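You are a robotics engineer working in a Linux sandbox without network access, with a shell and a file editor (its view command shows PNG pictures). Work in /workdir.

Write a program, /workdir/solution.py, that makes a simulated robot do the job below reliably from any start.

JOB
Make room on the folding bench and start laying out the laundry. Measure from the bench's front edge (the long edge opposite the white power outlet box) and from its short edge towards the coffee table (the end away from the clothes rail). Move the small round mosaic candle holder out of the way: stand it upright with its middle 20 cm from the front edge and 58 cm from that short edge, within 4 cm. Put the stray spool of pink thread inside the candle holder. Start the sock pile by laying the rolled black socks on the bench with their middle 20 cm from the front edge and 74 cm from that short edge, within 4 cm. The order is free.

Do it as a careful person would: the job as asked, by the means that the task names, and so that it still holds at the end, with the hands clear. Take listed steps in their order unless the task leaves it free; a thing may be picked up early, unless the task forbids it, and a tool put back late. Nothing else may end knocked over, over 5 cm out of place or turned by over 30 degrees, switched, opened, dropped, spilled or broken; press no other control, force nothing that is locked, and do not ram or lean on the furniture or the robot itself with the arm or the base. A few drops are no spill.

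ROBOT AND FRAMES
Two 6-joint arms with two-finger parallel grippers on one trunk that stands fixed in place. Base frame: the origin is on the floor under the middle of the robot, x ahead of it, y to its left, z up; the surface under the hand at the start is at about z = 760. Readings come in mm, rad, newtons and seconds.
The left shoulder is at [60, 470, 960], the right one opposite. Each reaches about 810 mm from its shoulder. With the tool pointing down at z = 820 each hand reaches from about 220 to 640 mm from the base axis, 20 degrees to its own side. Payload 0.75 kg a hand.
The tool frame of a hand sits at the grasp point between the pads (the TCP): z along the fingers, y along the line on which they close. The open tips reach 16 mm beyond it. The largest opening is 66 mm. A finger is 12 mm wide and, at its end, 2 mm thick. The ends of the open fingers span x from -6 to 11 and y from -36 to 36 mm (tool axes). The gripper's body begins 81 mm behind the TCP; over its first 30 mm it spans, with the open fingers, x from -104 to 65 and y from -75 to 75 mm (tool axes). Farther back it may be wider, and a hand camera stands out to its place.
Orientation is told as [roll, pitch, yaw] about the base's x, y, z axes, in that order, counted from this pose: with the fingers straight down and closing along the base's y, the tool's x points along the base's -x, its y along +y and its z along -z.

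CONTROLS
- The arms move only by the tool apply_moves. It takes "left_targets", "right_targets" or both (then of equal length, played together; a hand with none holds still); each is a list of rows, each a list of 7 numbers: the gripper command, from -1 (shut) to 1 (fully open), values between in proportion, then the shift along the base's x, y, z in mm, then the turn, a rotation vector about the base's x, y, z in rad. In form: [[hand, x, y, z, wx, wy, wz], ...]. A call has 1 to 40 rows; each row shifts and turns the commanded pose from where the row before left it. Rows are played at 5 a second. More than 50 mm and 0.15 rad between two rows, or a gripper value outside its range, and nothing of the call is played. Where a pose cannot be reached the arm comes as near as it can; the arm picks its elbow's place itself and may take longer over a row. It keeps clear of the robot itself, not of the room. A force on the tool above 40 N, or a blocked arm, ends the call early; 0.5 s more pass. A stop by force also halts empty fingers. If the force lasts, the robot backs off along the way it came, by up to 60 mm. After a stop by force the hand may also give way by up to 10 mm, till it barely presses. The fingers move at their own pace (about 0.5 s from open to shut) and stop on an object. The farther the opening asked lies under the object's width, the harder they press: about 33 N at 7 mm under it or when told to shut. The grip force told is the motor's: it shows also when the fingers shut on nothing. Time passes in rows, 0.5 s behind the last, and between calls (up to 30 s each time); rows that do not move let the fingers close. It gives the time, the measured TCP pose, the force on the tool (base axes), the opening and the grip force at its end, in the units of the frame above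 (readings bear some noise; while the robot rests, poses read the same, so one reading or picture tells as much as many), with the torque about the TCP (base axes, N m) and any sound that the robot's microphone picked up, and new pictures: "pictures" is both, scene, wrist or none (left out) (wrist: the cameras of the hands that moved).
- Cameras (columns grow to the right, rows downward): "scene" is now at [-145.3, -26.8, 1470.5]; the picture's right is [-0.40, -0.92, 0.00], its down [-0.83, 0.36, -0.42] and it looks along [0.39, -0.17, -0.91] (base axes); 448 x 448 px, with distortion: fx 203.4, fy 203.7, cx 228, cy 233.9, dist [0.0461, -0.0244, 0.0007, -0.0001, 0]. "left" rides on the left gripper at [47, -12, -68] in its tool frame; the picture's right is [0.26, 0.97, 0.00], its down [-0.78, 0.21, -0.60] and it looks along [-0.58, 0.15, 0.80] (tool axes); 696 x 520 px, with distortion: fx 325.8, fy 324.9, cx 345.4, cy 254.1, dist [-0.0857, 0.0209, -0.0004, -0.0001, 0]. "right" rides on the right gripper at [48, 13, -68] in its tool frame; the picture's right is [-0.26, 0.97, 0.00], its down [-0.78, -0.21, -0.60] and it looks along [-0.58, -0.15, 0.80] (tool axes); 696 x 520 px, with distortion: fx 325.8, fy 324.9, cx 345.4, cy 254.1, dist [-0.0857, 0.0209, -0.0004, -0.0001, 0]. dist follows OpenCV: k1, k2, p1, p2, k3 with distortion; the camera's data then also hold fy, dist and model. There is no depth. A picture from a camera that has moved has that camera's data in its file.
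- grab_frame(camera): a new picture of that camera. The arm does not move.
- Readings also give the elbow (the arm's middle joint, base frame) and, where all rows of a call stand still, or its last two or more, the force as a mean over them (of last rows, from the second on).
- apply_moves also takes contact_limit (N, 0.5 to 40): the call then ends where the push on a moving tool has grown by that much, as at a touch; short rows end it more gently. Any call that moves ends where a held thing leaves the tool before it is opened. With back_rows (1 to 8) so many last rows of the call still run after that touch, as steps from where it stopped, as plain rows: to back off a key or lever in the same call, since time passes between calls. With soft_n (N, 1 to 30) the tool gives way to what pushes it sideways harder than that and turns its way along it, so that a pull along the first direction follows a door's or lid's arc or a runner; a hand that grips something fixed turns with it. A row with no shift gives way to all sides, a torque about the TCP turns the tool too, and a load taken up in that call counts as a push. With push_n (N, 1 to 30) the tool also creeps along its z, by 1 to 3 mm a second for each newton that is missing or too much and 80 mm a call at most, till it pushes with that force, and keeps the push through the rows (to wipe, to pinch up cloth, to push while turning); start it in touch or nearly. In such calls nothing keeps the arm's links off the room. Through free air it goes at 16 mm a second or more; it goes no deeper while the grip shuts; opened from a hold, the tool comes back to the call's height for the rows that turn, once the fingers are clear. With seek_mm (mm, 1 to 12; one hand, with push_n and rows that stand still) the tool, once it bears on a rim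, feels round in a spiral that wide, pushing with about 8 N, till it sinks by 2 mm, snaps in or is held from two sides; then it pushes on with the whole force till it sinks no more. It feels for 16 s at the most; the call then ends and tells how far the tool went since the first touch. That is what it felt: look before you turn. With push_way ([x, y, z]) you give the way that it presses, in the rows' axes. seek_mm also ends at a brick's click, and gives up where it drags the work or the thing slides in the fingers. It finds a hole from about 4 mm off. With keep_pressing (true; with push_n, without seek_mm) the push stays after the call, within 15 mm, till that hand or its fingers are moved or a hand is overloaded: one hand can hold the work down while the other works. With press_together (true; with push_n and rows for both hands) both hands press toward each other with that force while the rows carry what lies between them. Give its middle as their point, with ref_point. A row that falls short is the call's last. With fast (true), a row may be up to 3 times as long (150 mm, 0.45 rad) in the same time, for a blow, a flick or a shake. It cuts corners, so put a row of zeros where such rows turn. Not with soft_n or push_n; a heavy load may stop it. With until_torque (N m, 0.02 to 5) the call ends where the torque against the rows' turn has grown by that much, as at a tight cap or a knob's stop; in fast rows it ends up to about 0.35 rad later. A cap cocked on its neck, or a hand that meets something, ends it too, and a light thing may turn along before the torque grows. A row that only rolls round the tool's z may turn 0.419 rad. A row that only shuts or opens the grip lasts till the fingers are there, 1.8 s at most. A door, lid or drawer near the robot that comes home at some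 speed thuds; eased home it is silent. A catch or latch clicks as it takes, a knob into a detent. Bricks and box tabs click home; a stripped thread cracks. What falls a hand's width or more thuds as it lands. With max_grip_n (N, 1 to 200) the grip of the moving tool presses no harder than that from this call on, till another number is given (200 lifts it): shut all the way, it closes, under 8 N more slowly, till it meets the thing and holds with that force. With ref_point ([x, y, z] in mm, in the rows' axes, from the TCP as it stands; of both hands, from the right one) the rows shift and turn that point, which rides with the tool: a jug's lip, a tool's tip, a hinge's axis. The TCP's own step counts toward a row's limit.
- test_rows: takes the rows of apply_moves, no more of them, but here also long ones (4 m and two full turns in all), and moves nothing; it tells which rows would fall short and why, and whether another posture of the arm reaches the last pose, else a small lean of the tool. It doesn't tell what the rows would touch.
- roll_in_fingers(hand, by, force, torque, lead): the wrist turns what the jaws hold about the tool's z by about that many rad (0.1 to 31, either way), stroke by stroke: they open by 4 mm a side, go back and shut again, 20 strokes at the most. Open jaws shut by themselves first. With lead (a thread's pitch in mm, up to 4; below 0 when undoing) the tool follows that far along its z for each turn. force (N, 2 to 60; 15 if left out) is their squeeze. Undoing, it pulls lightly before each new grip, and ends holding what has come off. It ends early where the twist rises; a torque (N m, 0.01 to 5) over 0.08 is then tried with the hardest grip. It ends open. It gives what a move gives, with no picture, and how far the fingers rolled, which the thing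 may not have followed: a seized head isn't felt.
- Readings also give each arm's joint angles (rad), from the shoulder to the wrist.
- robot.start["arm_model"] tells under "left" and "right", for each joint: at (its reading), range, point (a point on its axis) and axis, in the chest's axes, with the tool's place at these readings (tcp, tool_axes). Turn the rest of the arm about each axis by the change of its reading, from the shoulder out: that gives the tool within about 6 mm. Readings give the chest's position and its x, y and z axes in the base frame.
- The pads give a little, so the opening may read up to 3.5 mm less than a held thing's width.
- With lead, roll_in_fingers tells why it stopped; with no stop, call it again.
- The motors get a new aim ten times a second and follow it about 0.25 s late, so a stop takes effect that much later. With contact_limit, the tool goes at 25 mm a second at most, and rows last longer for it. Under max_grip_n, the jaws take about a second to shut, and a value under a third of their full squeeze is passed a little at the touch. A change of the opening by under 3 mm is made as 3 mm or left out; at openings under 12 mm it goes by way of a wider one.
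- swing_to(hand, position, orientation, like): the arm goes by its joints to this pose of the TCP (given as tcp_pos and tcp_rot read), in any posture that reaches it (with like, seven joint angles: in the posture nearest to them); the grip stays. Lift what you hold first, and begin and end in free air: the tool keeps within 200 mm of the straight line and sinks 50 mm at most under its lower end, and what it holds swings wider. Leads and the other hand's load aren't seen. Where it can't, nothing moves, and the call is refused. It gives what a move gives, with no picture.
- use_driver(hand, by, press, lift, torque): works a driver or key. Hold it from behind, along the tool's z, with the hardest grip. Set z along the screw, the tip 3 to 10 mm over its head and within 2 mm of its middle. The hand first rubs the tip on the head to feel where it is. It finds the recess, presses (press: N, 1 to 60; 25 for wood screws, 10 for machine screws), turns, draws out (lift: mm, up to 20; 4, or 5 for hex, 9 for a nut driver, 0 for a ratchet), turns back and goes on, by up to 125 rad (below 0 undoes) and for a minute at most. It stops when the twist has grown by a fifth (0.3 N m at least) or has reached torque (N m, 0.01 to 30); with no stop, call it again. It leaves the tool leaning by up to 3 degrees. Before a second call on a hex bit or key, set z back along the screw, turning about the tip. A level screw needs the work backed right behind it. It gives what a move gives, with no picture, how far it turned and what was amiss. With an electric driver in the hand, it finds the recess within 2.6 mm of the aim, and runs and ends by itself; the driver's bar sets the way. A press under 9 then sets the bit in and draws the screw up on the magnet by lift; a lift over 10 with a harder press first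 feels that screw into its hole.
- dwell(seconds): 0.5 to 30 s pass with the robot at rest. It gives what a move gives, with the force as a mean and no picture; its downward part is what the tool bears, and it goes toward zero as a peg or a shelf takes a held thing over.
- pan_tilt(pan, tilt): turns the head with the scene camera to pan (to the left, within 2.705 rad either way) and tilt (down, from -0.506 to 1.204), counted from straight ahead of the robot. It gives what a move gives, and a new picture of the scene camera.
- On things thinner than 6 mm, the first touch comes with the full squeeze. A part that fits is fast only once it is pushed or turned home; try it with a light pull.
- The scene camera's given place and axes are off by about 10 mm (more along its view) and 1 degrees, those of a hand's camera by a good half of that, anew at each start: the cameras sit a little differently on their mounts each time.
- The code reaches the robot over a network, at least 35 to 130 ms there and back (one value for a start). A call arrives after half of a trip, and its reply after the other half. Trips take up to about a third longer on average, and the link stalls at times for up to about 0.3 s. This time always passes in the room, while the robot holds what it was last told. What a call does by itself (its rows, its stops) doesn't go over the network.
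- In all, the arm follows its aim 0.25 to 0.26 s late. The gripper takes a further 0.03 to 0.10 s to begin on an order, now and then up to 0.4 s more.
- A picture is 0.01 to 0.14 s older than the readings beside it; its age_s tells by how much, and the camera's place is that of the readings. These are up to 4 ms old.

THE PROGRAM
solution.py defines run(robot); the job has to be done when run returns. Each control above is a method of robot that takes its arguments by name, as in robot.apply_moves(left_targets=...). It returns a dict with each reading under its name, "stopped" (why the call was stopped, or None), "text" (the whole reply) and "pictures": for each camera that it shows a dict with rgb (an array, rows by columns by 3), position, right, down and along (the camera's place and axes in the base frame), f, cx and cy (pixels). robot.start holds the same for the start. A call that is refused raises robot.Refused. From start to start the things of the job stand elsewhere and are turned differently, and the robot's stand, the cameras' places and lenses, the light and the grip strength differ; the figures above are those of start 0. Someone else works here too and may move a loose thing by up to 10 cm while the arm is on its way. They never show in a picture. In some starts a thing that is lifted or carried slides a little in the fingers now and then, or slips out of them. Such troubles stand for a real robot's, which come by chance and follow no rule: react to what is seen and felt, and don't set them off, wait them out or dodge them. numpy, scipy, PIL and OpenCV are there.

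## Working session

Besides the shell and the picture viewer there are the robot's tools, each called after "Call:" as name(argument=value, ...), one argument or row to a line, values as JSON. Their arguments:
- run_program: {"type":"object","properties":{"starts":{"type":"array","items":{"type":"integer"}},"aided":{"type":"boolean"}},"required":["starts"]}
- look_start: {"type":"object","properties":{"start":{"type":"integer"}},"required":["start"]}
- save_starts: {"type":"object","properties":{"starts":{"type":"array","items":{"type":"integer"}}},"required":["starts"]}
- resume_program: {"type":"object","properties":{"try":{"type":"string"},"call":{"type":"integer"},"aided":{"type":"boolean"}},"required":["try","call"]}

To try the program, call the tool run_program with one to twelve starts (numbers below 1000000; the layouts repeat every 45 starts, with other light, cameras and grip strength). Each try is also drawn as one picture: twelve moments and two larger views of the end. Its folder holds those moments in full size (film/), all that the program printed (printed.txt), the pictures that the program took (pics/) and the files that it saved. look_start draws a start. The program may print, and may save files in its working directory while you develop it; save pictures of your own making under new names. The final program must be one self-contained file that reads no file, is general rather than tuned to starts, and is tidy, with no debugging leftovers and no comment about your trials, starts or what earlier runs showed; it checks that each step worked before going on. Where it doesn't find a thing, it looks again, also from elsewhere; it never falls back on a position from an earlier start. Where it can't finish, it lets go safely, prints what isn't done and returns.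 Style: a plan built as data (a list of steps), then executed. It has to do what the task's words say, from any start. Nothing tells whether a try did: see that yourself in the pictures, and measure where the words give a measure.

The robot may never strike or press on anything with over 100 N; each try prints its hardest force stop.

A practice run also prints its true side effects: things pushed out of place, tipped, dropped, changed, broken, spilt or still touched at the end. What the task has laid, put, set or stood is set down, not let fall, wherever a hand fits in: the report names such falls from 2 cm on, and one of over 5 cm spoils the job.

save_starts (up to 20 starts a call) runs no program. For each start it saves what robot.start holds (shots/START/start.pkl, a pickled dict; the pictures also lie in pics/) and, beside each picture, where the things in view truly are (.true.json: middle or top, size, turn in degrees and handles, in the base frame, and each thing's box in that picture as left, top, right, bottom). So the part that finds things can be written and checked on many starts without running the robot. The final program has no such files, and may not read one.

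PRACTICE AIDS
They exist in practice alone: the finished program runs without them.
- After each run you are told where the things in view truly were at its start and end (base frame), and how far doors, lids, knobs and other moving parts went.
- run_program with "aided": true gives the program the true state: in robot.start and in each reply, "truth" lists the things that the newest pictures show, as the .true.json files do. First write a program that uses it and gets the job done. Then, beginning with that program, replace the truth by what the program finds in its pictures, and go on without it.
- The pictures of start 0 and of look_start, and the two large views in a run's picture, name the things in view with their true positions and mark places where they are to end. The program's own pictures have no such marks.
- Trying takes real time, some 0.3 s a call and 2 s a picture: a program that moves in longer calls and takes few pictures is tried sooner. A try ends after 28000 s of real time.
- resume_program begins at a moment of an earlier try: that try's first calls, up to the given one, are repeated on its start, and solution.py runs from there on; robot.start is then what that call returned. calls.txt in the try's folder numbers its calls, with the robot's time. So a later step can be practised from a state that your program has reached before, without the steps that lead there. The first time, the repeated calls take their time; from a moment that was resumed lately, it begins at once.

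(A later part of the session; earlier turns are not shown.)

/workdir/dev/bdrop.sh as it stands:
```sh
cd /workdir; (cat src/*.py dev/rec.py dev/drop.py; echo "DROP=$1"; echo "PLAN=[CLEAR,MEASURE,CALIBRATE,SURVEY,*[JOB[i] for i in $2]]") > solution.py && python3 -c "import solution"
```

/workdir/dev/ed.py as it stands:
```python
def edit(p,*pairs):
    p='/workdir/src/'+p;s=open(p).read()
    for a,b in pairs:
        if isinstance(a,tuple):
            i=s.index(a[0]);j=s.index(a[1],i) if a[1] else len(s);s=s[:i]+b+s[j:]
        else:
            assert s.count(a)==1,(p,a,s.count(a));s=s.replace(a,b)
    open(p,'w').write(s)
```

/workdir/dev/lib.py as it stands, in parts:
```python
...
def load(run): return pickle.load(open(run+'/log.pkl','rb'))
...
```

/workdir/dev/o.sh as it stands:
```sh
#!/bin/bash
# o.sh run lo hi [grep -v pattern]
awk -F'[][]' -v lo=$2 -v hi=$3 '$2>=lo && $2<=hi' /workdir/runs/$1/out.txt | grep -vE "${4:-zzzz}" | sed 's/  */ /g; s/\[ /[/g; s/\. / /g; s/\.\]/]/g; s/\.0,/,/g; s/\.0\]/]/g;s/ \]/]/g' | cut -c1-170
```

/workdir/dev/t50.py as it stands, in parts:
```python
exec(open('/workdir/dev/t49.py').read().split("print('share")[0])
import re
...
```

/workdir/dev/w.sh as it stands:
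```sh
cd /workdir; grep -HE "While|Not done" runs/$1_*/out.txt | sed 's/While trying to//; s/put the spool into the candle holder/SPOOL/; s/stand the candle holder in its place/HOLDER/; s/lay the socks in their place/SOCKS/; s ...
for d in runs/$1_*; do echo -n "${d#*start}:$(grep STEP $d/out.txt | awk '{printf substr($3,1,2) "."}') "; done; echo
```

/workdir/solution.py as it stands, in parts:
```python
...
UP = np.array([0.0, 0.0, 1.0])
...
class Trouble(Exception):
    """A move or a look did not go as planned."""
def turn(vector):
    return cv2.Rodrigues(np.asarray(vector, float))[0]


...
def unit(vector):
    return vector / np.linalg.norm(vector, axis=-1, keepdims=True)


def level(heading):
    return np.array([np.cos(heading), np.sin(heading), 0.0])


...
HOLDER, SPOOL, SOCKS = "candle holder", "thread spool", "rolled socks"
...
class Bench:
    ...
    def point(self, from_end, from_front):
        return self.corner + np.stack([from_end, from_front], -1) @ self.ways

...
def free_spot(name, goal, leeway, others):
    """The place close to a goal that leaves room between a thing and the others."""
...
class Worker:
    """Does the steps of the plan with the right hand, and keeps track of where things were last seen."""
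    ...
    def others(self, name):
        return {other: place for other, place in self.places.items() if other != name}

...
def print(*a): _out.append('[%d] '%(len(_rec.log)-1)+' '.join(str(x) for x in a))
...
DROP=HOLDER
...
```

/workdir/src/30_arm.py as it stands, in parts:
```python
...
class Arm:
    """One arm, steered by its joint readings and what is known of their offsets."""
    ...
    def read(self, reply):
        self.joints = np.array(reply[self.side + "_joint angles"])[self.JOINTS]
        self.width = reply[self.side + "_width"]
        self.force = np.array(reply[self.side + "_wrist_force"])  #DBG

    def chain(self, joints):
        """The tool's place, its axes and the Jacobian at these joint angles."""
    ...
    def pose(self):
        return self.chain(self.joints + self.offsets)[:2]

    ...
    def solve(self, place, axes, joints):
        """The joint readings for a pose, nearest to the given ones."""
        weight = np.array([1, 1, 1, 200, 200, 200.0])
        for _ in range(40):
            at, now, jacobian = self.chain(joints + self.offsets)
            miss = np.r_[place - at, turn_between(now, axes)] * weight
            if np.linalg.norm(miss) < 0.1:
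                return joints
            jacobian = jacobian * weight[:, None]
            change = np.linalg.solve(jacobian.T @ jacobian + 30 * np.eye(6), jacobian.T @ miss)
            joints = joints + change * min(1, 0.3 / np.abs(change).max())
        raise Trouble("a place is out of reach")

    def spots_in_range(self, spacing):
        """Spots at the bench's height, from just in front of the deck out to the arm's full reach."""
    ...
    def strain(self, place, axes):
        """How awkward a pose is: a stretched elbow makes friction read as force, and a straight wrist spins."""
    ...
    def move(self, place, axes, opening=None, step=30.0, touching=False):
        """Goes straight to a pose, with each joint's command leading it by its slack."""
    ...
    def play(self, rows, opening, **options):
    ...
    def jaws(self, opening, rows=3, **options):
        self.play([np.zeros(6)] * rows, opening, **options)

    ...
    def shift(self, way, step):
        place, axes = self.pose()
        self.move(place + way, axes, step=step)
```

Call:
run_program(
  starts=[55,57,53,54,56,58,59,60,61,62],
  aided=true,
)

```text
start 55: the program ran to its end; ended at 67 s after 54 calls; force stops 0; side effects: none; picture: runs/020_start55/film.png
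truly, at the start (base frame, mm): mosaic candle holder middle [426.0, -2.0, 794.0], turned -145.0 degrees; front of the bench top [283.0, -212.0, 760.0], turned -135.0 degrees; thread spool middle [547.0, -150.0, 781.0], turned 33.0 degrees; rolled socks middle [269.0, -166.0, 781.0]; washcloth middle [407.0, -461.0, 766.0], its own corners [[416.0, -295.0, 763.0], [242.0, -533.0, 763.0], [276.0, -499.0, 769.0], [509.0, -328.0, 763.0]], 59% lying open
truly, at the end (base frame, mm): mosaic candle holder middle [273.0, -322.0, 794.0], turned -150.0 degrees; front of the bench top [283.0, -212.0, 760.0], turned -135.0 degrees; thread spool middle [547.0, -150.0, 781.0], turned 33.0 degrees; rolled socks middle [269.0, -166.0, 781.0]; washcloth middle [407.0, -461.0, 766.0], its own corners [[416.0, -295.0, 763.0], [242.0, -533.0, 763.0], [276.0, -499.0, 769.0], [509.0, -328.0, 763.0]], 59% lying open

start 57: the program ran to its end; ended at 66 s after 56 calls; force stops 0; side effects: none; picture: runs/020_start57/film.png
truly, at the start (base frame, mm): mosaic candle holder middle [383.0, -103.0, 794.0], turned 74.0 degrees; front of the bench top [318.0, -177.0, 760.0], turned -135.0 degrees; thread spool middle [548.0, -180.0, 781.0], turned 55.0 degrees; rolled socks middle [304.0, -130.0, 781.0]; washcloth middle [443.0, -426.0, 766.0], its own corners [[452.0, -259.0, 763.0], [277.0, -497.0, 763.0], [311.0, -464.0, 769.0], [544.0, -292.0, 763.0]], 59% lying open
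truly, at the end (base frame, mm): mosaic candle holder middle [311.0, -281.0, 794.0], turned 48.0 degrees; front of the bench top [318.0, -177.0, 760.0], turned -135.0 degrees; thread spool middle [548.0, -180.0, 781.0], turned 55.0 degrees; rolled socks middle [257.0, -104.0, 781.0]; washcloth middle [443.0, -426.0, 766.0], its own corners [[452.0, -259.0, 763.0], [277.0, -497.0, 763.0], [311.0, -464.0, 769.0], [544.0, -292.0, 763.0]], 59% lying open

start 53: the program ran to its end; ended at 76 s after 57 calls; force stops 0; side effects: none; picture: runs/020_start53/film.png
truly, at the start (base frame, mm): mosaic candle holder middle [542.0, -11.0, 794.0], turned 99.0 degrees; front of the bench top [318.0, -177.0, 760.0], turned -135.0 degrees; thread spool middle [508.0, -192.0, 781.0], turned 136.0 degrees; rolled socks middle [304.0, -130.0, 781.0]; washcloth middle [443.0, -426.0, 766.0], its own corners [[452.0, -259.0, 763.0], [277.0, -497.0, 763.0], [311.0, -464.0, 769.0], [544.0, -292.0, 763.0]], 59% lying open
truly, at the end (base frame, mm): mosaic candle holder middle [333.0, -273.0, 794.0], turned 46.0 degrees; front of the bench top [318.0, -177.0, 760.0], turned -135.0 degrees; thread spool middle [508.0, -192.0, 781.0], turned 136.0 degrees; rolled socks middle [304.0, -130.0, 781.0]; washcloth middle [443.0, -426.0, 766.0], its own corners [[452.0, -259.0, 763.0], [277.0, -497.0, 763.0], [311.0, -464.0, 769.0], [544.0, -292.0, 763.0]], 59% lying open

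start 54: the program ran to its end; ended at 66 s after 58 calls; force stops 0; side effects: none; picture: runs/020_start54/film.png
truly, at the start (base frame, mm): mosaic candle holder middle [366.0, -117.0, 794.0], turned 162.0 degrees; front of the bench top [283.0, -212.0, 760.0], turned -135.0 degrees; thread spool middle [611.0, -99.0, 781.0], turned -101.0 degrees; rolled socks middle [269.0, -166.0, 781.0]; washcloth middle [407.0, -461.0, 766.0], its own corners [[416.0, -295.0, 763.0], [242.0, -533.0, 763.0], [276.0, -499.0, 769.0], [509.0, -328.0, 763.0]], 59% lying open
truly, at the end (base frame, mm): mosaic candle holder middle [276.0, -317.0, 794.0], turned 169.0 degrees; front of the bench top [283.0, -212.0, 760.0], turned -135.0 degrees; thread spool middle [611.0, -99.0, 781.0], turned -101.0 degrees; rolled socks middle [270.0, -164.0, 781.0]; washcloth middle [407.0, -461.0, 766.0], its own corners [[416.0, -295.0, 763.0], [242.0, -533.0, 763.0], [276.0, -499.0, 769.0], [509.0, -328.0, 763.0]], 59% lying open

start 56: the program ran to its end; ended at 74 s after 57 calls; force stops 0; side effects: none; picture: runs/020_start56/film.png
truly, at the start (base frame, mm): mosaic candle holder middle [449.0, 26.0, 794.0], turned 137.0 degrees; front of the bench top [283.0, -212.0, 760.0], turned -135.0 degrees; thread spool middle [470.0, -221.0, 781.0], turned 156.0 degrees; rolled socks middle [269.0, -166.0, 781.0]; washcloth middle [407.0, -461.0, 766.0], its own corners [[417.0, -295.0, 763.0], [242.0, -533.0, 763.0], [276.0, -499.0, 769.0], [509.0, -327.0, 763.0]], 59% lying open
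truly, at the end (base frame, mm): mosaic candle holder middle [276.0, -323.0, 794.0], turned 110.0 degrees; front of the bench top [283.0, -212.0, 760.0], turned -135.0 degrees; thread spool middle [470.0, -221.0, 781.0], turned 156.0 degrees; rolled socks middle [269.0, -166.0, 781.0]; washcloth middle [407.0, -461.0, 766.0], its own corners [[417.0, -295.0, 763.0], [242.0, -533.0, 763.0], [276.0, -499.0, 769.0], [509.0, -327.0, 763.0]], 59% lying open

start 58: the program ran to its end; ended at 63 s after 51 calls; force stops 0; side effects: none; picture: runs/020_start58/film.png
truly, at the start (base frame, mm): mosaic candle holder middle [409.0, -127.0, 794.0], turned -128.0 degrees; front of the bench top [354.0, -212.0, 760.0], turned -135.0 degrees; thread spool middle [589.0, -176.0, 781.0], turned 179.0 degrees; rolled socks middle [340.0, -166.0, 781.0]; washcloth middle [478.0, -461.0, 766.0], its own corners [[487.0, -295.0, 763.0], [313.0, -533.0, 763.0], [346.0, -499.0, 769.0], [580.0, -328.0, 763.0]], 59% lying open
truly, at the end (base frame, mm): mosaic candle holder middle [352.0, -315.0, 794.0], turned -100.0 degrees; front of the bench top [354.0, -212.0, 760.0], turned -135.0 degrees; thread spool middle [589.0, -176.0, 781.0], turned 179.0 degrees; rolled socks middle [337.0, -169.0, 781.0]; washcloth middle [478.0, -461.0, 766.0], its own corners [[487.0, -295.0, 763.0], [313.0, -533.0, 763.0], [346.0, -499.0, 769.0], [580.0, -328.0, 763.0]], 59% lying open

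start 59: the program ran to its end; ended at 37 s after 25 calls; force stops 0; side effects: none; picture: runs/020_start59/film.png
truly, at the start (base frame, mm): mosaic candle holder middle [566.0, -1.0, 794.0], turned 88.0 degrees; front of the bench top [318.0, -177.0, 760.0], turned -135.0 degrees; thread spool middle [453.0, -221.0, 781.0], turned -35.0 degrees; rolled socks middle [304.0, -130.0, 781.0]; washcloth middle [443.0, -426.0, 766.0], its own corners [[452.0, -259.0, 763.0], [277.0, -497.0, 763.0], [311.0, -464.0, 769.0], [544.0, -292.0, 763.0]], 59% lying open
truly, at the end (base frame, mm): mosaic candle holder middle [343.0, -260.0, 794.0], turned 82.0 degrees; front of the bench top [318.0, -177.0, 760.0], turned -135.0 degrees; thread spool middle [453.0, -221.0, 781.0], turned -35.0 degrees; rolled socks middle [304.0, -130.0, 781.0]; washcloth middle [443.0, -426.0, 766.0], its own corners [[452.0, -259.0, 763.0], [277.0, -497.0, 763.0], [311.0, -464.0, 769.0], [544.0, -292.0, 763.0]], 59% lying open

start 60: the program ran to its end; ended at 68 s after 58 calls; force stops 0; side effects: none; picture: runs/020_start60/film.png
truly, at the start (base frame, mm): mosaic candle holder middle [422.0, -131.0, 794.0], turned -169.0 degrees; front of the bench top [318.0, -177.0, 760.0], turned -135.0 degrees; thread spool middle [539.0, -157.0, 781.0], turned 66.0 degrees; rolled socks middle [304.0, -130.0, 781.0]; washcloth middle [443.0, -426.0, 766.0], its own corners [[452.0, -259.0, 763.0], [277.0, -497.0, 763.0], [311.0, -464.0, 769.0], [544.0, -292.0, 763.0]], 59% lying open
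truly, at the end (base frame, mm): mosaic candle holder middle [312.0, -286.0, 794.0], turned -153.0 degrees; front of the bench top [318.0, -177.0, 760.0], turned -135.0 degrees; thread spool middle [539.0, -157.0, 781.0], turned 66.0 degrees; rolled socks middle [304.0, -130.0, 781.0]; washcloth middle [443.0, -426.0, 766.0], its own corners [[452.0, -259.0, 763.0], [277.0, -497.0, 763.0], [311.0, -464.0, 769.0], [544.0, -292.0, 763.0]], 59% lying open

start 61: the program ran to its end; ended at 66 s after 56 calls; force stops 0; side effects: none; picture: runs/020_start61/film.png
truly, at the start (base frame, mm): mosaic candle holder middle [392.0, -36.0, 794.0], turned -125.0 degrees; front of the bench top [318.0, -177.0, 760.0], turned -135.0 degrees; thread spool middle [494.0, -182.0, 781.0], turned 53.0 degrees; rolled socks middle [304.0, -130.0, 781.0]; washcloth middle [443.0, -426.0, 766.0], its own corners [[452.0, -259.0, 763.0], [277.0, -497.0, 763.0], [311.0, -464.0, 769.0], [544.0, -292.0, 763.0]], 59% lying open
truly, at the end (base frame, mm): mosaic candle holder middle [312.0, -282.0, 794.0], turned -125.0 degrees; front of the bench top [318.0, -177.0, 760.0], turned -135.0 degrees; thread spool middle [494.0, -182.0, 781.0], turned 53.0 degrees; rolled socks middle [268.0, -104.0, 781.0]; washcloth middle [443.0, -426.0, 766.0], its own corners [[452.0, -259.0, 763.0], [277.0, -497.0, 763.0], [311.0, -464.0, 769.0], [544.0, -292.0, 763.0]], 59% lying open

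start 62: the program ran to its end; ended at 70 s after 56 calls; force stops 0; side effects: none; picture: runs/020_start62/film.png
truly, at the start (base frame, mm): mosaic candle holder middle [491.0, -56.0, 794.0], turned -137.0 degrees; front of the bench top [247.0, -247.0, 760.0], turned -135.0 degrees; thread spool middle [561.0, -115.0, 781.0], turned -8.0 degrees; rolled socks middle [234.0, -201.0, 781.0]; washcloth middle [372.0, -497.0, 766.0], its own corners [[381.0, -330.0, 763.0], [207.0, -568.0, 763.0], [240.0, -535.0, 769.0], [474.0, -363.0, 763.0]], 59% lying open
truly, at the end (base frame, mm): mosaic candle holder middle [249.0, -351.0, 794.0], turned -167.0 degrees; front of the bench top [247.0, -247.0, 760.0], turned -135.0 degrees; thread spool middle [561.0, -115.0, 781.0], turned -8.0 degrees; rolled socks middle [234.0, -201.0, 781.0]; washcloth middle [372.0, -497.0, 766.0], its own corners [[381.0, -330.0, 763.0], [207.0, -568.0, 763.0], [240.0, -535.0, 769.0], [474.0, -363.0, 763.0]], 59% lying open
```

```bash
cd /workdir && sh dev/w.sh 020; grep -h "SNAP hook\|mishap" runs/020_*/out.txt | cut -c1-130
```

```text
start53:[24]  HOLDER: practice drop
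start54:[24]  HOLDER: practice drop
start55:[22]  HOLDER: practice drop
start56:[24]  HOLDER: practice drop
start57:[24]  HOLDER: practice drop
start58:[20]  HOLDER: stopped in row 5 (right hand): the held thing left the tool; the commanded pose is now the measured one
start59:[24]  HOLDER: practice drop
start59:[25]  HOLDER: a place is out of reach
start59:[25]  HOLDER: a place is out of reach
start59:[25]  HOLDER: a place is out of reach
start59:[25]  HOLDER: a place is out of reach
start59:[25]  HOLDER: a place is out of reach
start59:[25] Not done: HOLDER
start60:[24]  HOLDER: practice drop
start61:[24]  HOLDER: practice drop
start62:[24]  HOLDER: practice drop
all done: 9
53:ta.me.ca.se.st.st. 54:ta.me.ca.se.st.st. 55:ta.me.ca.st.st. 56:ta.me.ca.se.st.st. 57:ta.me.ca.se.st.st. 58:ta.me.ca.st.st. 59:me.ca.se.st. 60:ta.me.ca.se.st.st. 61:ta.me.ca.se.st.st. 62:ta.me.ca.se.st.st. 
[25] SNAP mishap w 0.0 tcp [ 458. -121.  854.] ([475.0, -86.0, 794.0], 0) ([508.0, -192.0, 781.0], 0) ([304.0, -130.0, 781.0], Non
[25] SNAP mishap w 0.0 tcp [ 280. -275.  852.] ([294.0, -242.0, 794.0], 0) ([611.0, -99.0, 781.0], 0) ([269.0, -166.0, 781.0], Non
[23] SNAP mishap w 0.0 tcp [ 320. -257.  849.] ([329.0, -230.0, 794.0], 0) ([547.0, -150.0, 781.0], 0) ([269.0, -166.0, 781.0], No
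[25] SNAP mishap w 0.0 tcp [410. -73. 860.] ([427.0, -43.0, 794.0], 0) ([470.0, -221.0, 781.0], 0) ([269.0, -166.0, 781.0], None)
[25] SNAP mishap w 0.0 tcp [ 341. -177.  857.] ([331.0, -141.0, 794.0], 0) ([548.0, -180.0, 781.0], 0) ([257.0, -104.0, 781.0], No
[21] SNAP mishap w 0.0 tcp [ 396. -218.  853.] ([422.0, -214.0, 794.0], 0) ([589.0, -176.0, 781.0], 0) ([337.0, -169.0, 781.0], No
[25] SNAP mishap w 0.0 tcp [ 332. -276.  840.] ([343.0, -260.0, 794.0], 0) ([453.0, -221.0, 781.0], 0) ([304.0, -130.0, 781.0], No
[25] SNAP mishap w 0.0 tcp [ 341. -280.  855.] ([370.0, -257.0, 794.0], 0) ([539.0, -157.0, 781.0], 0) ([304.0, -130.0, 781.0], No
[25] SNAP mishap w 0.0 tcp [ 335. -178.  855.] ([330.0, -161.0, 794.0], 0) ([494.0, -182.0, 781.0], 0) ([268.0, -104.0, 781.0], No
[25] SNAP mishap w 0.0 tcp [ 380. -176.  856.] ([409.0, -153.0, 794.0], 0) ([561.0, -115.0, 781.0], 0) ([234.0, -201.0, 781.0], No
```

```bash
cd /workdir && bash dev/o.sh 020_start59 17 26 "edge|note|hull"; cut -c1-60 runs/020_start55/calls.txt | sed -n 22,28p;  bash dev/o.sh 020_start55 20 28 "edge|note|hull"
```

```text
[17] seen ('candle holder', ([558., 0., 828]), ([-8., 1]))
[18] move [575 11 830] [0.1 0.4 -0.8] [0 0.01 -0.01] q [0.76 1 0.91 -0.04 0.44 1.48] F [-19.9 -19.8 3.1] w 13.9
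[18] GRASP
[19] SNAP at grip w 13.9 tcp [575 12 829] ([566, -1, 794], 0) ([453, -221, 781], 0) ([304, -130, 781], None)
[21] move [575 12 858] [-1 0.5 0.2] [0.01 0 0] q [0.77 0.95 0.9 -0.05 0.49 1.49] F [15 16.2 -9.1] w 3.1
[22] move [359 -234 858] [-2.6 -10.8 -22.4] [-0.06 0.03 -0.02] q [0.66 0.12 2.43 0.01 -0.03 1.38] F [10 7.7 -10] w 3.1
[24] While trying to stand the candle holder in its place: practice drop
[25] SNAP mishap w 0.0 tcp [332 -276 840] ([343, -260, 794], 0) ([453, -221, 781], 0) ([304, -130, 781], None)
[25] While trying to stand the candle holder in its place: a place is out of reach
[25] While trying to stand the candle holder in its place: a place is out of reach
[25] While trying to stand the candle holder in its place: a place is out of reach
[25] While trying to stand the candle holder in its place: a place is out of reach
[25] While trying to stand the candle holder in its place: a place is out of reach
[25] Not done: stand the candle holder in its place
22 33.8 s apply_moves
23 33.9 s grab_frame
24 35.5 s apply_moves
25 39.3 s apply_moves
26 39.3 s grab_frame
27 41.9 s apply_moves
28 42.0 s grab_frame
[20] move [337 -221 855] [0 0.4 -9.2] [-0.01 -0.01 -0] q [0.82 0.1 2.45 -1.74 0.2 0.35] F [8.1 12.9 -7] w 2.8
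[22] While trying to stand the candle holder in its place: practice drop
[23] SNAP mishap w 0.0 tcp [320 -257 849] ([329, -230, 794], 0) ([547, -150, 781], 0) ([269, -166, 781], None)
[24] move [297 -271 885] [-0 0.2 -0.8] [0.01 -0 -0.01] q [0.79 -0.23 2.64 -1.03 0.2 -0.39] F [11.4 6.6 -4.5] w 0.0
[24] STEP stand the candle holder in its place
[24] easiest [0 0] 0.0
[25] move [320 -257 910] [-2 -1.9 -3.8] [0.02 0.01 0.01] q [0.66 0.05 2.05 0.05 1.06 -0.1] F [-11.2 -7.8 -1.9] w 65.8
[26] seen ('rolled socks', ([269., -172., 783]), ([0., -6])) ('thread spool', ([555., -147., 801]), ([8., 3])) ('candle holder', ([332., -231., 828]), ([3., -1]))
[26] easiest [-0.78 1 0.58] 0.1
[27] move [324 -218 881] [1.4 0.2 1.1] [0.01 0 -0.01] q [1.04 0.28 1.94 -0.58 1.18 0.52] F [-5.9 -12.9 0.1] w 39.8
[28] seen ('rolled socks', ([271., -173., 783]), ([2., -7])) ('thread spool', ([555., -148., 801]), ([8., 2])) ('candle holder', ([333., -232., 828]), ([4., -2]))
```

```bash
cd /workdir && python3 - <<'E'
import sys; sys.path.insert(0,'/workdir/dev')
from ed import edit
edit('30_arm.py',("""            if np.linalg.norm(miss) < 0.1:
                return joints
""","""            if np.linalg.norm(miss) < 0.1:
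                break
"""),("""        raise Trouble("a place is out of reach")

    def spots""","""        if np.linalg.norm(miss) > 8:
            raise Trouble("a place is out of reach")
        return joints

    def spots"""))
E
cat > dev/drop.py <<'E'

# practice harness: drops a thing once, tilted, low over the bench
_carry=Worker.carry
_state={}
def _carry2(self,pose,end,*a):
    if self.held==DROP and not _state.get(id(self)):
        _state[id(self)]=1
        rng=np.random.default_rng(int(abs(pose[0]).sum()*10))
        if DROP==HOLDER:
            spot=free_spot(HOLDER,self.bench.point(rng.uniform(700,850),rng.uniform(150,250)),60,self.others(HOLDER))
            p,ax=_carry(self,pose,spot)
            c=self.places[HOLDER]+(28-32)*UP; p=p+28*UP
            opts=[turn(level(h)*t) for h in rng.uniform(0,6.3,12) for t in (rng.uniform(.6,1.0),)]
            opts=[(c+R@(p-c)-14*UP,R@ax) for R in opts]
            p,ax=min(opts,key=lambda o:self.arm.strain(*o)+100*(o[1][2,2]>-.5))
            self.arm.move(p,ax,step=24)
            self.arm.play([np.zeros(6)]*2,14)
            self.held=None
            self.arm.shift(-20*ax[:,2],5)
            raise Trouble('practice drop')
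        p,ax=self.arm.pose()
        self.arm.move(p+28*UP,ax,step=12)
        part=rng.uniform(0.15,0.9); way=(np.r_[end[:2],0]-np.r_[self.places[DROP][:2],0])
        self.arm.move(p+28*UP+way*part,turn(level(rng.uniform(0,6.3))*(.55 if DROP==SPOOL else 0))@turn(UP*rng.uniform(-.5,.5))@pose[1],step=24)
        self.arm.play([np.r_[unit(way)*20,0,0,0]]*2,45 if DROP==SPOOL else 25)
        self.arm.jaws(0)
        raise Trouble('practice drop')
    return _carry(self,pose,end,*a)
Worker.carry=_carry2
E
sh dev/bdrop.sh HOLDER "(0,)"; python3 - <<'E'
import pickle,numpy as np,builtins
import solution as S
S.print=builtins.print
L=pickle.load(open('runs/020_start59/log.pkl','rb'))
class R: start=L[0][2]
a=S.Arm(R,'right'); a.read(L[24][2])
a.play=lambda rows,o: print(np.array(rows).round(2))
p,ax=a.pose(); j=a.joints
for k in range(1,7):
    j=a.solve(p-ax[:,2]*10*k,ax,j); print(j, a.chain(j)[0]-(p-ax[:,2]*10*k))
a.shift(-ax[:,2]*60,12)
E
```

```text
[ 0.62 -0.04  2.59 -0.38 -0.05  1.74] [-0.02  0.02 -0.02]
[ 0.62 -0.09  2.6  -1.02 -0.02  2.38] [-0.01  0.01 -0.04]
[ 0.62 -0.14  2.61 -2.47 -0.03  3.83] [ 0.01 -0.02 -0.03]
[ 0.62 -0.19  2.62 -2.83 -0.07  4.19] [ 0.01 -0.02 -0.01]
[ 0.62 -0.24  2.63 -2.94 -0.11  4.3 ] [ 0.02 -0.03 -0.01]
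[ 0.62 -0.29  2.64 -3.   -0.15  4.35] [ 0. -0. -0.]
[[-6.66 -6.26 12.19  0.   -0.01 -0.  ]
 [-5.5  -4.69  9.16  0.   -0.   -0.  ]
 [-6.91 -4.25  8.65 -0.    0.01  0.  ]
 [-6.   -4.73  8.91 -0.    0.   -0.  ]
 [-6.02 -4.63  8.94 -0.    0.   -0.  ]
 [ 0.    0.    0.    0.    0.    0.  ]]
   move [ 306. -289.  893.] [ 28.4  21.8 -48.1] [0. 0. 0.] q [ 0.62  0.01  2.57 -0.23 -0.08  1.59] F [ 9.1  7.  -7.2] w 0.0
```

Call:
run_program(
  starts=[63,64,65,66,67,68,69,70],
  aided=true,
)

```text
start 63: the program ran to its end; ended at 33 s after 21 calls; force stops 0; side effects: none; picture: runs/021_start63/film.png
truly, at the start (base frame, mm): mosaic candle holder middle [556.0, 18.0, 794.0], turned -169.0 degrees; front of the bench top [318.0, -177.0, 760.0], turned -135.0 degrees; thread spool middle [564.0, -122.0, 781.0], turned 104.0 degrees; rolled socks middle [304.0, -130.0, 781.0]; washcloth middle [443.0, -426.0, 766.0], its own corners [[452.0, -259.0, 763.0], [277.0, -497.0, 763.0], [311.0, -464.0, 769.0], [544.0, -292.0, 763.0]], 59% lying open
truly, at the end (base frame, mm): mosaic candle holder middle [593.0, 70.0, 794.0], turned -170.0 degrees; front of the bench top [318.0, -177.0, 760.0], turned -135.0 degrees; thread spool middle [564.0, -122.0, 781.0], turned 104.0 degrees; rolled socks middle [304.0, -130.0, 781.0]; lint wad middle [887.0, 181.0, 764.0], turned -135.0 degrees; t-shirt middle [875.0, -264.0, 765.0], its own corners (two of the hem, then the upper outer ends) [[852.0, 92.0, 762.0], [512.0, -241.0, 762.0], [714.0, -585.0, 761.0], [1214.0, -115.0, 773.0]], the middle of its top edge [1049.0, -430.0, 762.0], 98% lying open

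start 64: the program ran to its end; ended at 75 s after 59 calls; force stops 0; side effects: none; picture: runs/021_start64/film.png
truly, at the start (base frame, mm): mosaic candle holder middle [453.0, -71.0, 794.0], turned 93.0 degrees; front of the bench top [318.0, -177.0, 760.0], turned -135.0 degrees; thread spool middle [553.0, -163.0, 781.0], turned 177.0 degrees; rolled socks middle [304.0, -130.0, 781.0]; washcloth middle [443.0, -426.0, 766.0], its own corners [[452.0, -259.0, 763.0], [277.0, -497.0, 763.0], [311.0, -464.0, 769.0], [544.0, -292.0, 763.0]], 59% lying open
truly, at the end (base frame, mm): mosaic candle holder middle [316.0, -282.0, 794.0], turned 41.0 degrees; front of the bench top [318.0, -177.0, 760.0], turned -135.0 degrees; thread spool middle [553.0, -163.0, 781.0], turned 177.0 degrees; rolled socks middle [304.0, -130.0, 781.0]; washcloth middle [443.0, -426.0, 766.0], its own corners [[452.0, -259.0, 763.0], [277.0, -497.0, 763.0], [311.0, -464.0, 769.0], [544.0, -292.0, 763.0]], 59% lying open

start 65: the program ran to its end; ended at 93 s after 78 calls; force stops 0; side effects: none; picture: runs/021_start65/film.png
truly, at the start (base frame, mm): mosaic candle holder middle [391.0, -1.0, 794.0], turned -92.0 degrees; front of the bench top [318.0, -177.0, 760.0], turned -135.0 degrees; thread spool middle [553.0, -168.0, 781.0], turned -114.0 degrees; rolled socks middle [304.0, -130.0, 781.0]; washcloth middle [443.0, -426.0, 766.0], its own corners [[452.0, -259.0, 763.0], [277.0, -497.0, 763.0], [311.0, -464.0, 769.0], [544.0, -292.0, 763.0]], 59% lying open
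truly, at the end (base frame, mm): mosaic candle holder middle [310.0, -285.0, 794.0], turned -113.0 degrees; front of the bench top [318.0, -177.0, 760.0], turned -135.0 degrees; thread spool middle [553.0, -168.0, 781.0], turned -114.0 degrees; rolled socks middle [304.0, -130.0, 781.0]; washcloth middle [443.0, -426.0, 766.0], its own corners [[452.0, -259.0, 763.0], [277.0, -497.0, 763.0], [311.0, -464.0, 769.0], [544.0, -292.0, 763.0]], 59% lying open

start 66: the program ran to its end; ended at 87 s after 73 calls; force stops 0; side effects: none; picture: runs/021_start66/film.png
truly, at the start (base frame, mm): mosaic candle holder middle [491.0, 28.0, 794.0], turned 102.0 degrees; front of the bench top [318.0, -177.0, 760.0], turned -135.0 degrees; thread spool middle [464.0, -204.0, 781.0], turned -26.0 degrees; rolled socks middle [304.0, -130.0, 781.0]; washcloth middle [443.0, -426.0, 766.0], its own corners [[452.0, -259.0, 763.0], [277.0, -497.0, 763.0], [311.0, -464.0, 769.0], [544.0, -292.0, 763.0]], 59% lying open
truly, at the end (base frame, mm): mosaic candle holder middle [312.0, -283.0, 794.0], turned 22.0 degrees; front of the bench top [318.0, -177.0, 760.0], turned -135.0 degrees; thread spool middle [464.0, -204.0, 781.0], turned -26.0 degrees; rolled socks middle [304.0, -130.0, 781.0]; washcloth middle [443.0, -426.0, 766.0], its own corners [[452.0, -259.0, 763.0], [277.0, -497.0, 763.0], [311.0, -464.0, 769.0], [544.0, -292.0, 763.0]], 59% lying open

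start 67: the program ran to its end; ended at 92 s after 75 calls; force stops 0; side effects: none; picture: runs/021_start67/film.png
truly, at the start (base frame, mm): mosaic candle holder middle [320.0, -83.0, 794.0], turned -82.0 degrees; front of the bench top [248.0, -247.0, 760.0], turned -135.0 degrees; thread spool middle [523.0, -144.0, 781.0], turned -76.0 degrees; rolled socks middle [234.0, -201.0, 781.0]; washcloth middle [372.0, -497.0, 766.0], its own corners [[381.0, -330.0, 763.0], [207.0, -568.0, 763.0], [240.0, -535.0, 769.0], [474.0, -363.0, 763.0]], 59% lying open
truly, at the end (base frame, mm): mosaic candle holder middle [247.0, -352.0, 794.0], turned -135.0 degrees; front of the bench top [248.0, -247.0, 760.0], turned -135.0 degrees; thread spool middle [523.0, -144.0, 781.0], turned -76.0 degrees; rolled socks middle [234.0, -201.0, 781.0]; washcloth middle [372.0, -497.0, 766.0], its own corners [[381.0, -330.0, 763.0], [207.0, -568.0, 763.0], [240.0, -535.0, 769.0], [474.0, -363.0, 763.0]], 59% lying open

start 68: the program ran to its end; ended at 83 s after 73 calls; force stops 0; side effects: none; picture: runs/021_start68/film.png
truly, at the start (base frame, mm): mosaic candle holder middle [384.0, -138.0, 794.0], turned 65.0 degrees; front of the bench top [318.0, -247.0, 760.0], turned -135.0 degrees; thread spool middle [571.0, -188.0, 781.0], turned 16.0 degrees; rolled socks middle [305.0, -201.0, 781.0]; washcloth middle [443.0, -497.0, 766.0], its own corners [[452.0, -330.0, 763.0], [277.0, -568.0, 763.0], [311.0, -535.0, 769.0], [544.0, -363.0, 763.0]], 59% lying open
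truly, at the end (base frame, mm): mosaic candle holder middle [309.0, -360.0, 794.0], turned 47.0 degrees; front of the bench top [318.0, -247.0, 760.0], turned -135.0 degrees; thread spool middle [571.0, -188.0, 781.0], turned 16.0 degrees; rolled socks middle [305.0, -201.0, 781.0]; washcloth middle [443.0, -497.0, 766.0], its own corners [[452.0, -330.0, 763.0], [277.0, -568.0, 763.0], [311.0, -535.0, 769.0], [544.0, -363.0, 763.0]], 59% lying open

start 69: the program ran to its end; ended at 92 s after 76 calls; force stops 0; side effects: none; picture: runs/021_start69/film.png
truly, at the start (base frame, mm): mosaic candle holder middle [445.0, 76.0, 794.0], turned -143.0 degrees; front of the bench top [318.0, -177.0, 760.0], turned -135.0 degrees; thread spool middle [523.0, -165.0, 781.0], turned 4.0 degrees; rolled socks middle [304.0, -130.0, 781.0]; washcloth middle [443.0, -426.0, 766.0], its own corners [[452.0, -259.0, 763.0], [277.0, -497.0, 763.0], [311.0, -464.0, 769.0], [544.0, -292.0, 763.0]], 59% lying open
truly, at the end (base frame, mm): mosaic candle holder middle [321.0, -283.0, 794.0], turned -111.0 degrees; front of the bench top [318.0, -177.0, 760.0], turned -135.0 degrees; thread spool middle [523.0, -165.0, 781.0], turned 4.0 degrees; rolled socks middle [304.0, -130.0, 781.0]; washcloth middle [443.0, -426.0, 766.0], its own corners [[452.0, -259.0, 763.0], [277.0, -497.0, 763.0], [311.0, -464.0, 769.0], [544.0, -292.0, 763.0]], 59% lying open

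start 70: the program ran to its end; ended at 95 s after 76 calls; force stops 0; side effects: none; picture: runs/021_start70/film.png
truly, at the start (base frame, mm): mosaic candle holder middle [489.0, 81.0, 794.0], turned -34.0 degrees; front of the bench top [354.0, -141.0, 760.0], turned -135.0 degrees; thread spool middle [560.0, -127.0, 781.0], turned 24.0 degrees; rolled socks middle [340.0, -95.0, 781.0]; washcloth middle [478.0, -391.0, 766.0], its own corners [[487.0, -224.0, 763.0], [313.0, -462.0, 763.0], [346.0, -429.0, 769.0], [580.0, -257.0, 763.0]], 59% lying open
truly, at the end (base frame, mm): mosaic candle holder middle [351.0, -249.0, 794.0], turned 6.0 degrees; front of the bench top [354.0, -141.0, 760.0], turned -135.0 degrees; thread spool middle [560.0, -127.0, 781.0], turned 24.0 degrees; rolled socks middle [340.0, -95.0, 781.0]; washcloth middle [478.0, -391.0, 766.0], its own corners [[487.0, -224.0, 763.0], [313.0, -462.0, 763.0], [346.0, -429.0, 769.0], [580.0, -257.0, 763.0]], 59% lying open
```

```bash
cd /workdir && sh dev/w.sh 021; grep -H "SNAP hook" runs/021_*/out.txt | cut -c10-110;  bash dev/o.sh 021_start63 6 30 "edge|note|hull"
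```

```text
start63:[13]  HOLDER: the candle holder is no longer where it was
start63:[15]  HOLDER: a place is out of reach
start63:[17]  HOLDER: a place is out of reach
start63:[19]  HOLDER: a place is out of reach
start63:[21]  HOLDER: a place is out of reach
start63:[21] Not done: HOLDER
start64:[28]  HOLDER: practice drop
start65:[29]  HOLDER: practice drop
start66:[26]  HOLDER: practice drop
start67:[26]  HOLDER: practice drop
start68:[26]  HOLDER: practice drop
start69:[28]  HOLDER: practice drop
start70:[29]  HOLDER: practice drop
all done: 7
63:me.ca.se.st.st.st.st.st. 64:ta.me.ca.se.st.st. 65:ta.me.ca.se.st.st.st. 66:ta.me.ca.st.st.st. 67:ta.me.ca.st.st.st. 68:ta.me.ca.st.st.st. 69:ta.me.ca.se.st.st.st. 70:ta.me.ca.se.st.st.st. 
start65/out.txt:[39] SNAP hook w 0.0 tcp [ 460. -159.  828.] ([422.0, -165.0, 797.0], 52) ([553.0, -1
start65/out.txt:[41] SNAP hook w 0.0 tcp [ 441. -158.  831.] ([413.0, -163.0, 798.0], 38) ([553.0, -1
start65/out.txt:[43] SNAP hook w 0.0 tcp [ 427. -158.  831.] ([399.0, -163.0, 798.0], 18) ([553.0, -1
start65/out.txt:[45] SNAP hook w 0.0 tcp [ 411. -157.  830.] ([392.0, -162.0, 796.0], 6) ([553.0, -16
start65/out.txt:[47] SNAP hook w 0.0 tcp [ 396. -157.  826.] ([388.0, -162.0, 794.0], 0) ([553.0, -16
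start66/out.txt:[34] SNAP hook w 0.0 tcp [ 505. -121.  831.] ([475.0, -109.0, 797.0], 51) ([464.0, -2
start66/out.txt:[36] SNAP hook w 0.0 tcp [ 490. -107.  835.] ([471.0, -105.0, 798.0], 43) ([464.0, -2
start66/out.txt:[38] SNAP hook w 0.0 tcp [479. -96. 836.] ([464.0, -100.0, 798.0], 30) ([464.0, -204.
start66/out.txt:[40] SNAP hook w 0.0 tcp [468. -85. 833.] ([453.0, -86.0, 795.0], 2) ([464.0, -204.0,
start66/out.txt:[42] SNAP hook w 0.0 tcp [458. -75. 831.] ([452.0, -85.0, 794.0], 0) ([464.0, -204.0,
start67/out.txt:[36] SNAP hook w 0.0 tcp [ 362. -281.  826.] ([338.0, -268.0, 797.0], 52) ([523.0, -1
start67/out.txt:[38] SNAP hook w 0.0 tcp [ 345. -271.  830.] ([330.0, -265.0, 798.0], 37) ([523.0, -1
start67/out.txt:[40] SNAP hook w 0.0 tcp [ 331. -263.  831.] ([317.0, -257.0, 798.0], 15) ([523.0, -1
start67/out.txt:[42] SNAP hook w 0.0 tcp [ 315. -256.  830.] ([309.0, -252.0, 794.0], 1) ([523.0, -14
start67/out.txt:[44] SNAP hook w 0.0 tcp [ 303. -248.  828.] ([309.0, -252.0, 794.0], 0) ([523.0, -14
start68/out.txt:[34] SNAP hook w 0.0 tcp [ 404. -208.  829.] ([394.0, -250.0, 797.0], 52) ([571.0, -1
start68/out.txt:[36] SNAP hook w 0.0 tcp [ 407. -228.  830.] ([395.0, -257.0, 797.0], 41) ([571.0, -1
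start68/out.txt:[38] SNAP hook w 0.0 tcp [ 409. -242.  830.] ([397.0, -264.0, 798.0], 30) ([571.0, -1
start68/out.txt:[40] SNAP hook w 0.0 tcp [ 410. -258.  828.] ([399.0, -278.0, 796.0], 8) ([571.0, -18
start68/out.txt:[42] SNAP hook w 0.0 tcp [ 411. -273.  826.] ([399.0, -283.0, 794.0], 0) ([571.0, -18
start69/out.txt:[36] SNAP hook w 0.0 tcp [ 416. -132.  833.] ([416.0, -159.0, 798.0], 41) ([523.0, -1
start69/out.txt:[38] SNAP hook w 0.0 tcp [ 417. -147.  834.] ([417.0, -163.0, 798.0], 34) ([523.0, -1
start69/out.txt:[40] SNAP hook w 0.0 tcp [ 419. -159.  835.] ([419.0, -178.0, 797.0], 12) ([523.0, -1
start69/out.txt:[42] SNAP hook w 0.0 tcp [ 419. -170.  834.] ([419.0, -184.0, 795.0], 4) ([523.0, -16
start69/out.txt:[44] SNAP hook w 0.0 tcp [ 419. -182.  829.] ([418.0, -186.0, 794.0], 0) ([523.0, -16
start70/out.txt:[37] SNAP hook w 0.0 tcp [461. -94. 830.] ([466.0, -134.0, 797.0], 52) ([560.0, -127.
start70/out.txt:[39] SNAP hook w 0.0 tcp [ 467. -114.  831.] ([469.0, -142.0, 798.0], 39) ([560.0, -1
start70/out.txt:[41] SNAP hook w 0.0 tcp [ 473. -128.  831.] ([473.0, -154.0, 798.0], 20) ([560.0, -1
start70/out.txt:[43] SNAP hook w 0.0 tcp [ 479. -143.  830.] ([479.0, -162.0, 796.0], 7) ([560.0, -12
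start70/out.txt:[45] SNAP hook w 0.0 tcp [ 483. -155.  827.] ([478.0, -166.0, 794.0], 0) ([560.0, -12
[6] move [340 -140 930] [2.2 0.7 2.1] [-0.01 -0 -0.01] q [0.87 0.32 1.57 -0.01 1.25 0.01] F [-9.3 -11.4 -0.5] w 65.9
[7] seen ('rolled socks', ([311., -130., 783]), ([7., -0])) ('candle holder', ([576., 29., 828]), ([20., 11]))
[7] STEP see all three things
[7] easiest [46.4 0.3] 0.8
[8] move [382 -57 970] [2.4 3 7.4] [0.01 -0.02 0] q [0.91 0.39 1.35 -0 1.09 0] F [-8.6 -13.2 -2.9] w 65.9
[9] seen ('thread spool', ([572., -114., 801]), ([8., 8])) ('candle holder', ([566., 31., 828]), ([10., 13]))
[9] STEP stand the candle holder in its place
[9] easiest [92.67 0.6] 1.5
[10] move [500 -34 910] [-0.4 2.4 6.4] [-0 -0 0.01] q [0.78 0.61 1.26 -0.01 0.67 0.01] F [-12.6 -12.5 1.6] w 65.9
[11] seen ('thread spool', ([562., -119., 801]), ([-2., 3])) ('candle holder', ([556., 22., 828]), ([-0., 4]))
[11] easiest [0.78 1 0.76] 10.9
[12] move [536 7 877] [0.4 0 1.4] [0.01 -0.03 -0.02] q [0.81 0.79 1.16 -0.11 0.4 -1.46] F [-14.1 -14 1.9] w 40.0
[13] seen ('candle holder', ([592., 75., 828]), ([-1., 5]))
[13] While trying to stand the candle holder in its place: the candle holder is no longer where it was
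[13] STEP stand the candle holder in its place
[13] easiest [83.84 0.75] 3.1
[14] move [533 15 910] [1 -3 4.3] [0.03 -0.01 0.01] q [0.79 0.75 1.1 0.03 0.5 -0.04] F [6.6 5.9 -6.8] w 65.9
[15] seen ('candle holder', ([591., 72., 828]), ([-2., 2]))
[15] easiest [-1.2 -1 0.58] inf
[15] While trying to stand the candle holder in its place: a place is out of reach
[15] STEP stand the candle holder in its place
[15] easiest [83.84 0.75] 2.9
[16] move [532 12 910] [1.3 2.3 -2] [0 -0 0.01] q [0.8 0.77 1.07 -0.02 0.52 0.01] F [-15.5 -17.3 -0.6] w 65.9
[17] seen ('candle holder', ([592., 74., 828]), ([-1., 4]))
[17] easiest [-1.2 -1 0.58] inf
[17] While trying to stand the candle holder in its place: a place is out of reach
[17] STEP stand the candle holder in its place
[17] easiest [83.84 0.75] 3.1
[18] move [534 14 910] [-0.5 0.1 3.9] [0 0 -0] q [0.81 0.76 1.07 -0.04 0.54 0.03] F [7.4 7.5 -6.8] w 65.9
[19] seen ('candle holder', ([591., 73., 828]), ([-2., 3]))
[19] easiest [-1.2 -1 0.58] inf
[19] While trying to stand the candle holder in its place: a place is out of reach
[19] STEP stand the candle holder in its place
[19] easiest [83.84 0.75] 3.0
[20] move [533 13 910] [0.3 0.4 -3.7] [-0 0 0] q [0.81 0.77 1.07 -0.03 0.53 0.02] F [-4.8 -4.4 2.2] w 65.9
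[21] seen ('candle holder', ([595., 75., 828]), ([2., 5]))
[21] easiest [-1.2 -1 0.58] inf
[21] While trying to stand the candle holder in its place: a place is out of reach
[21] Not done: stand the candle holder in its place
```

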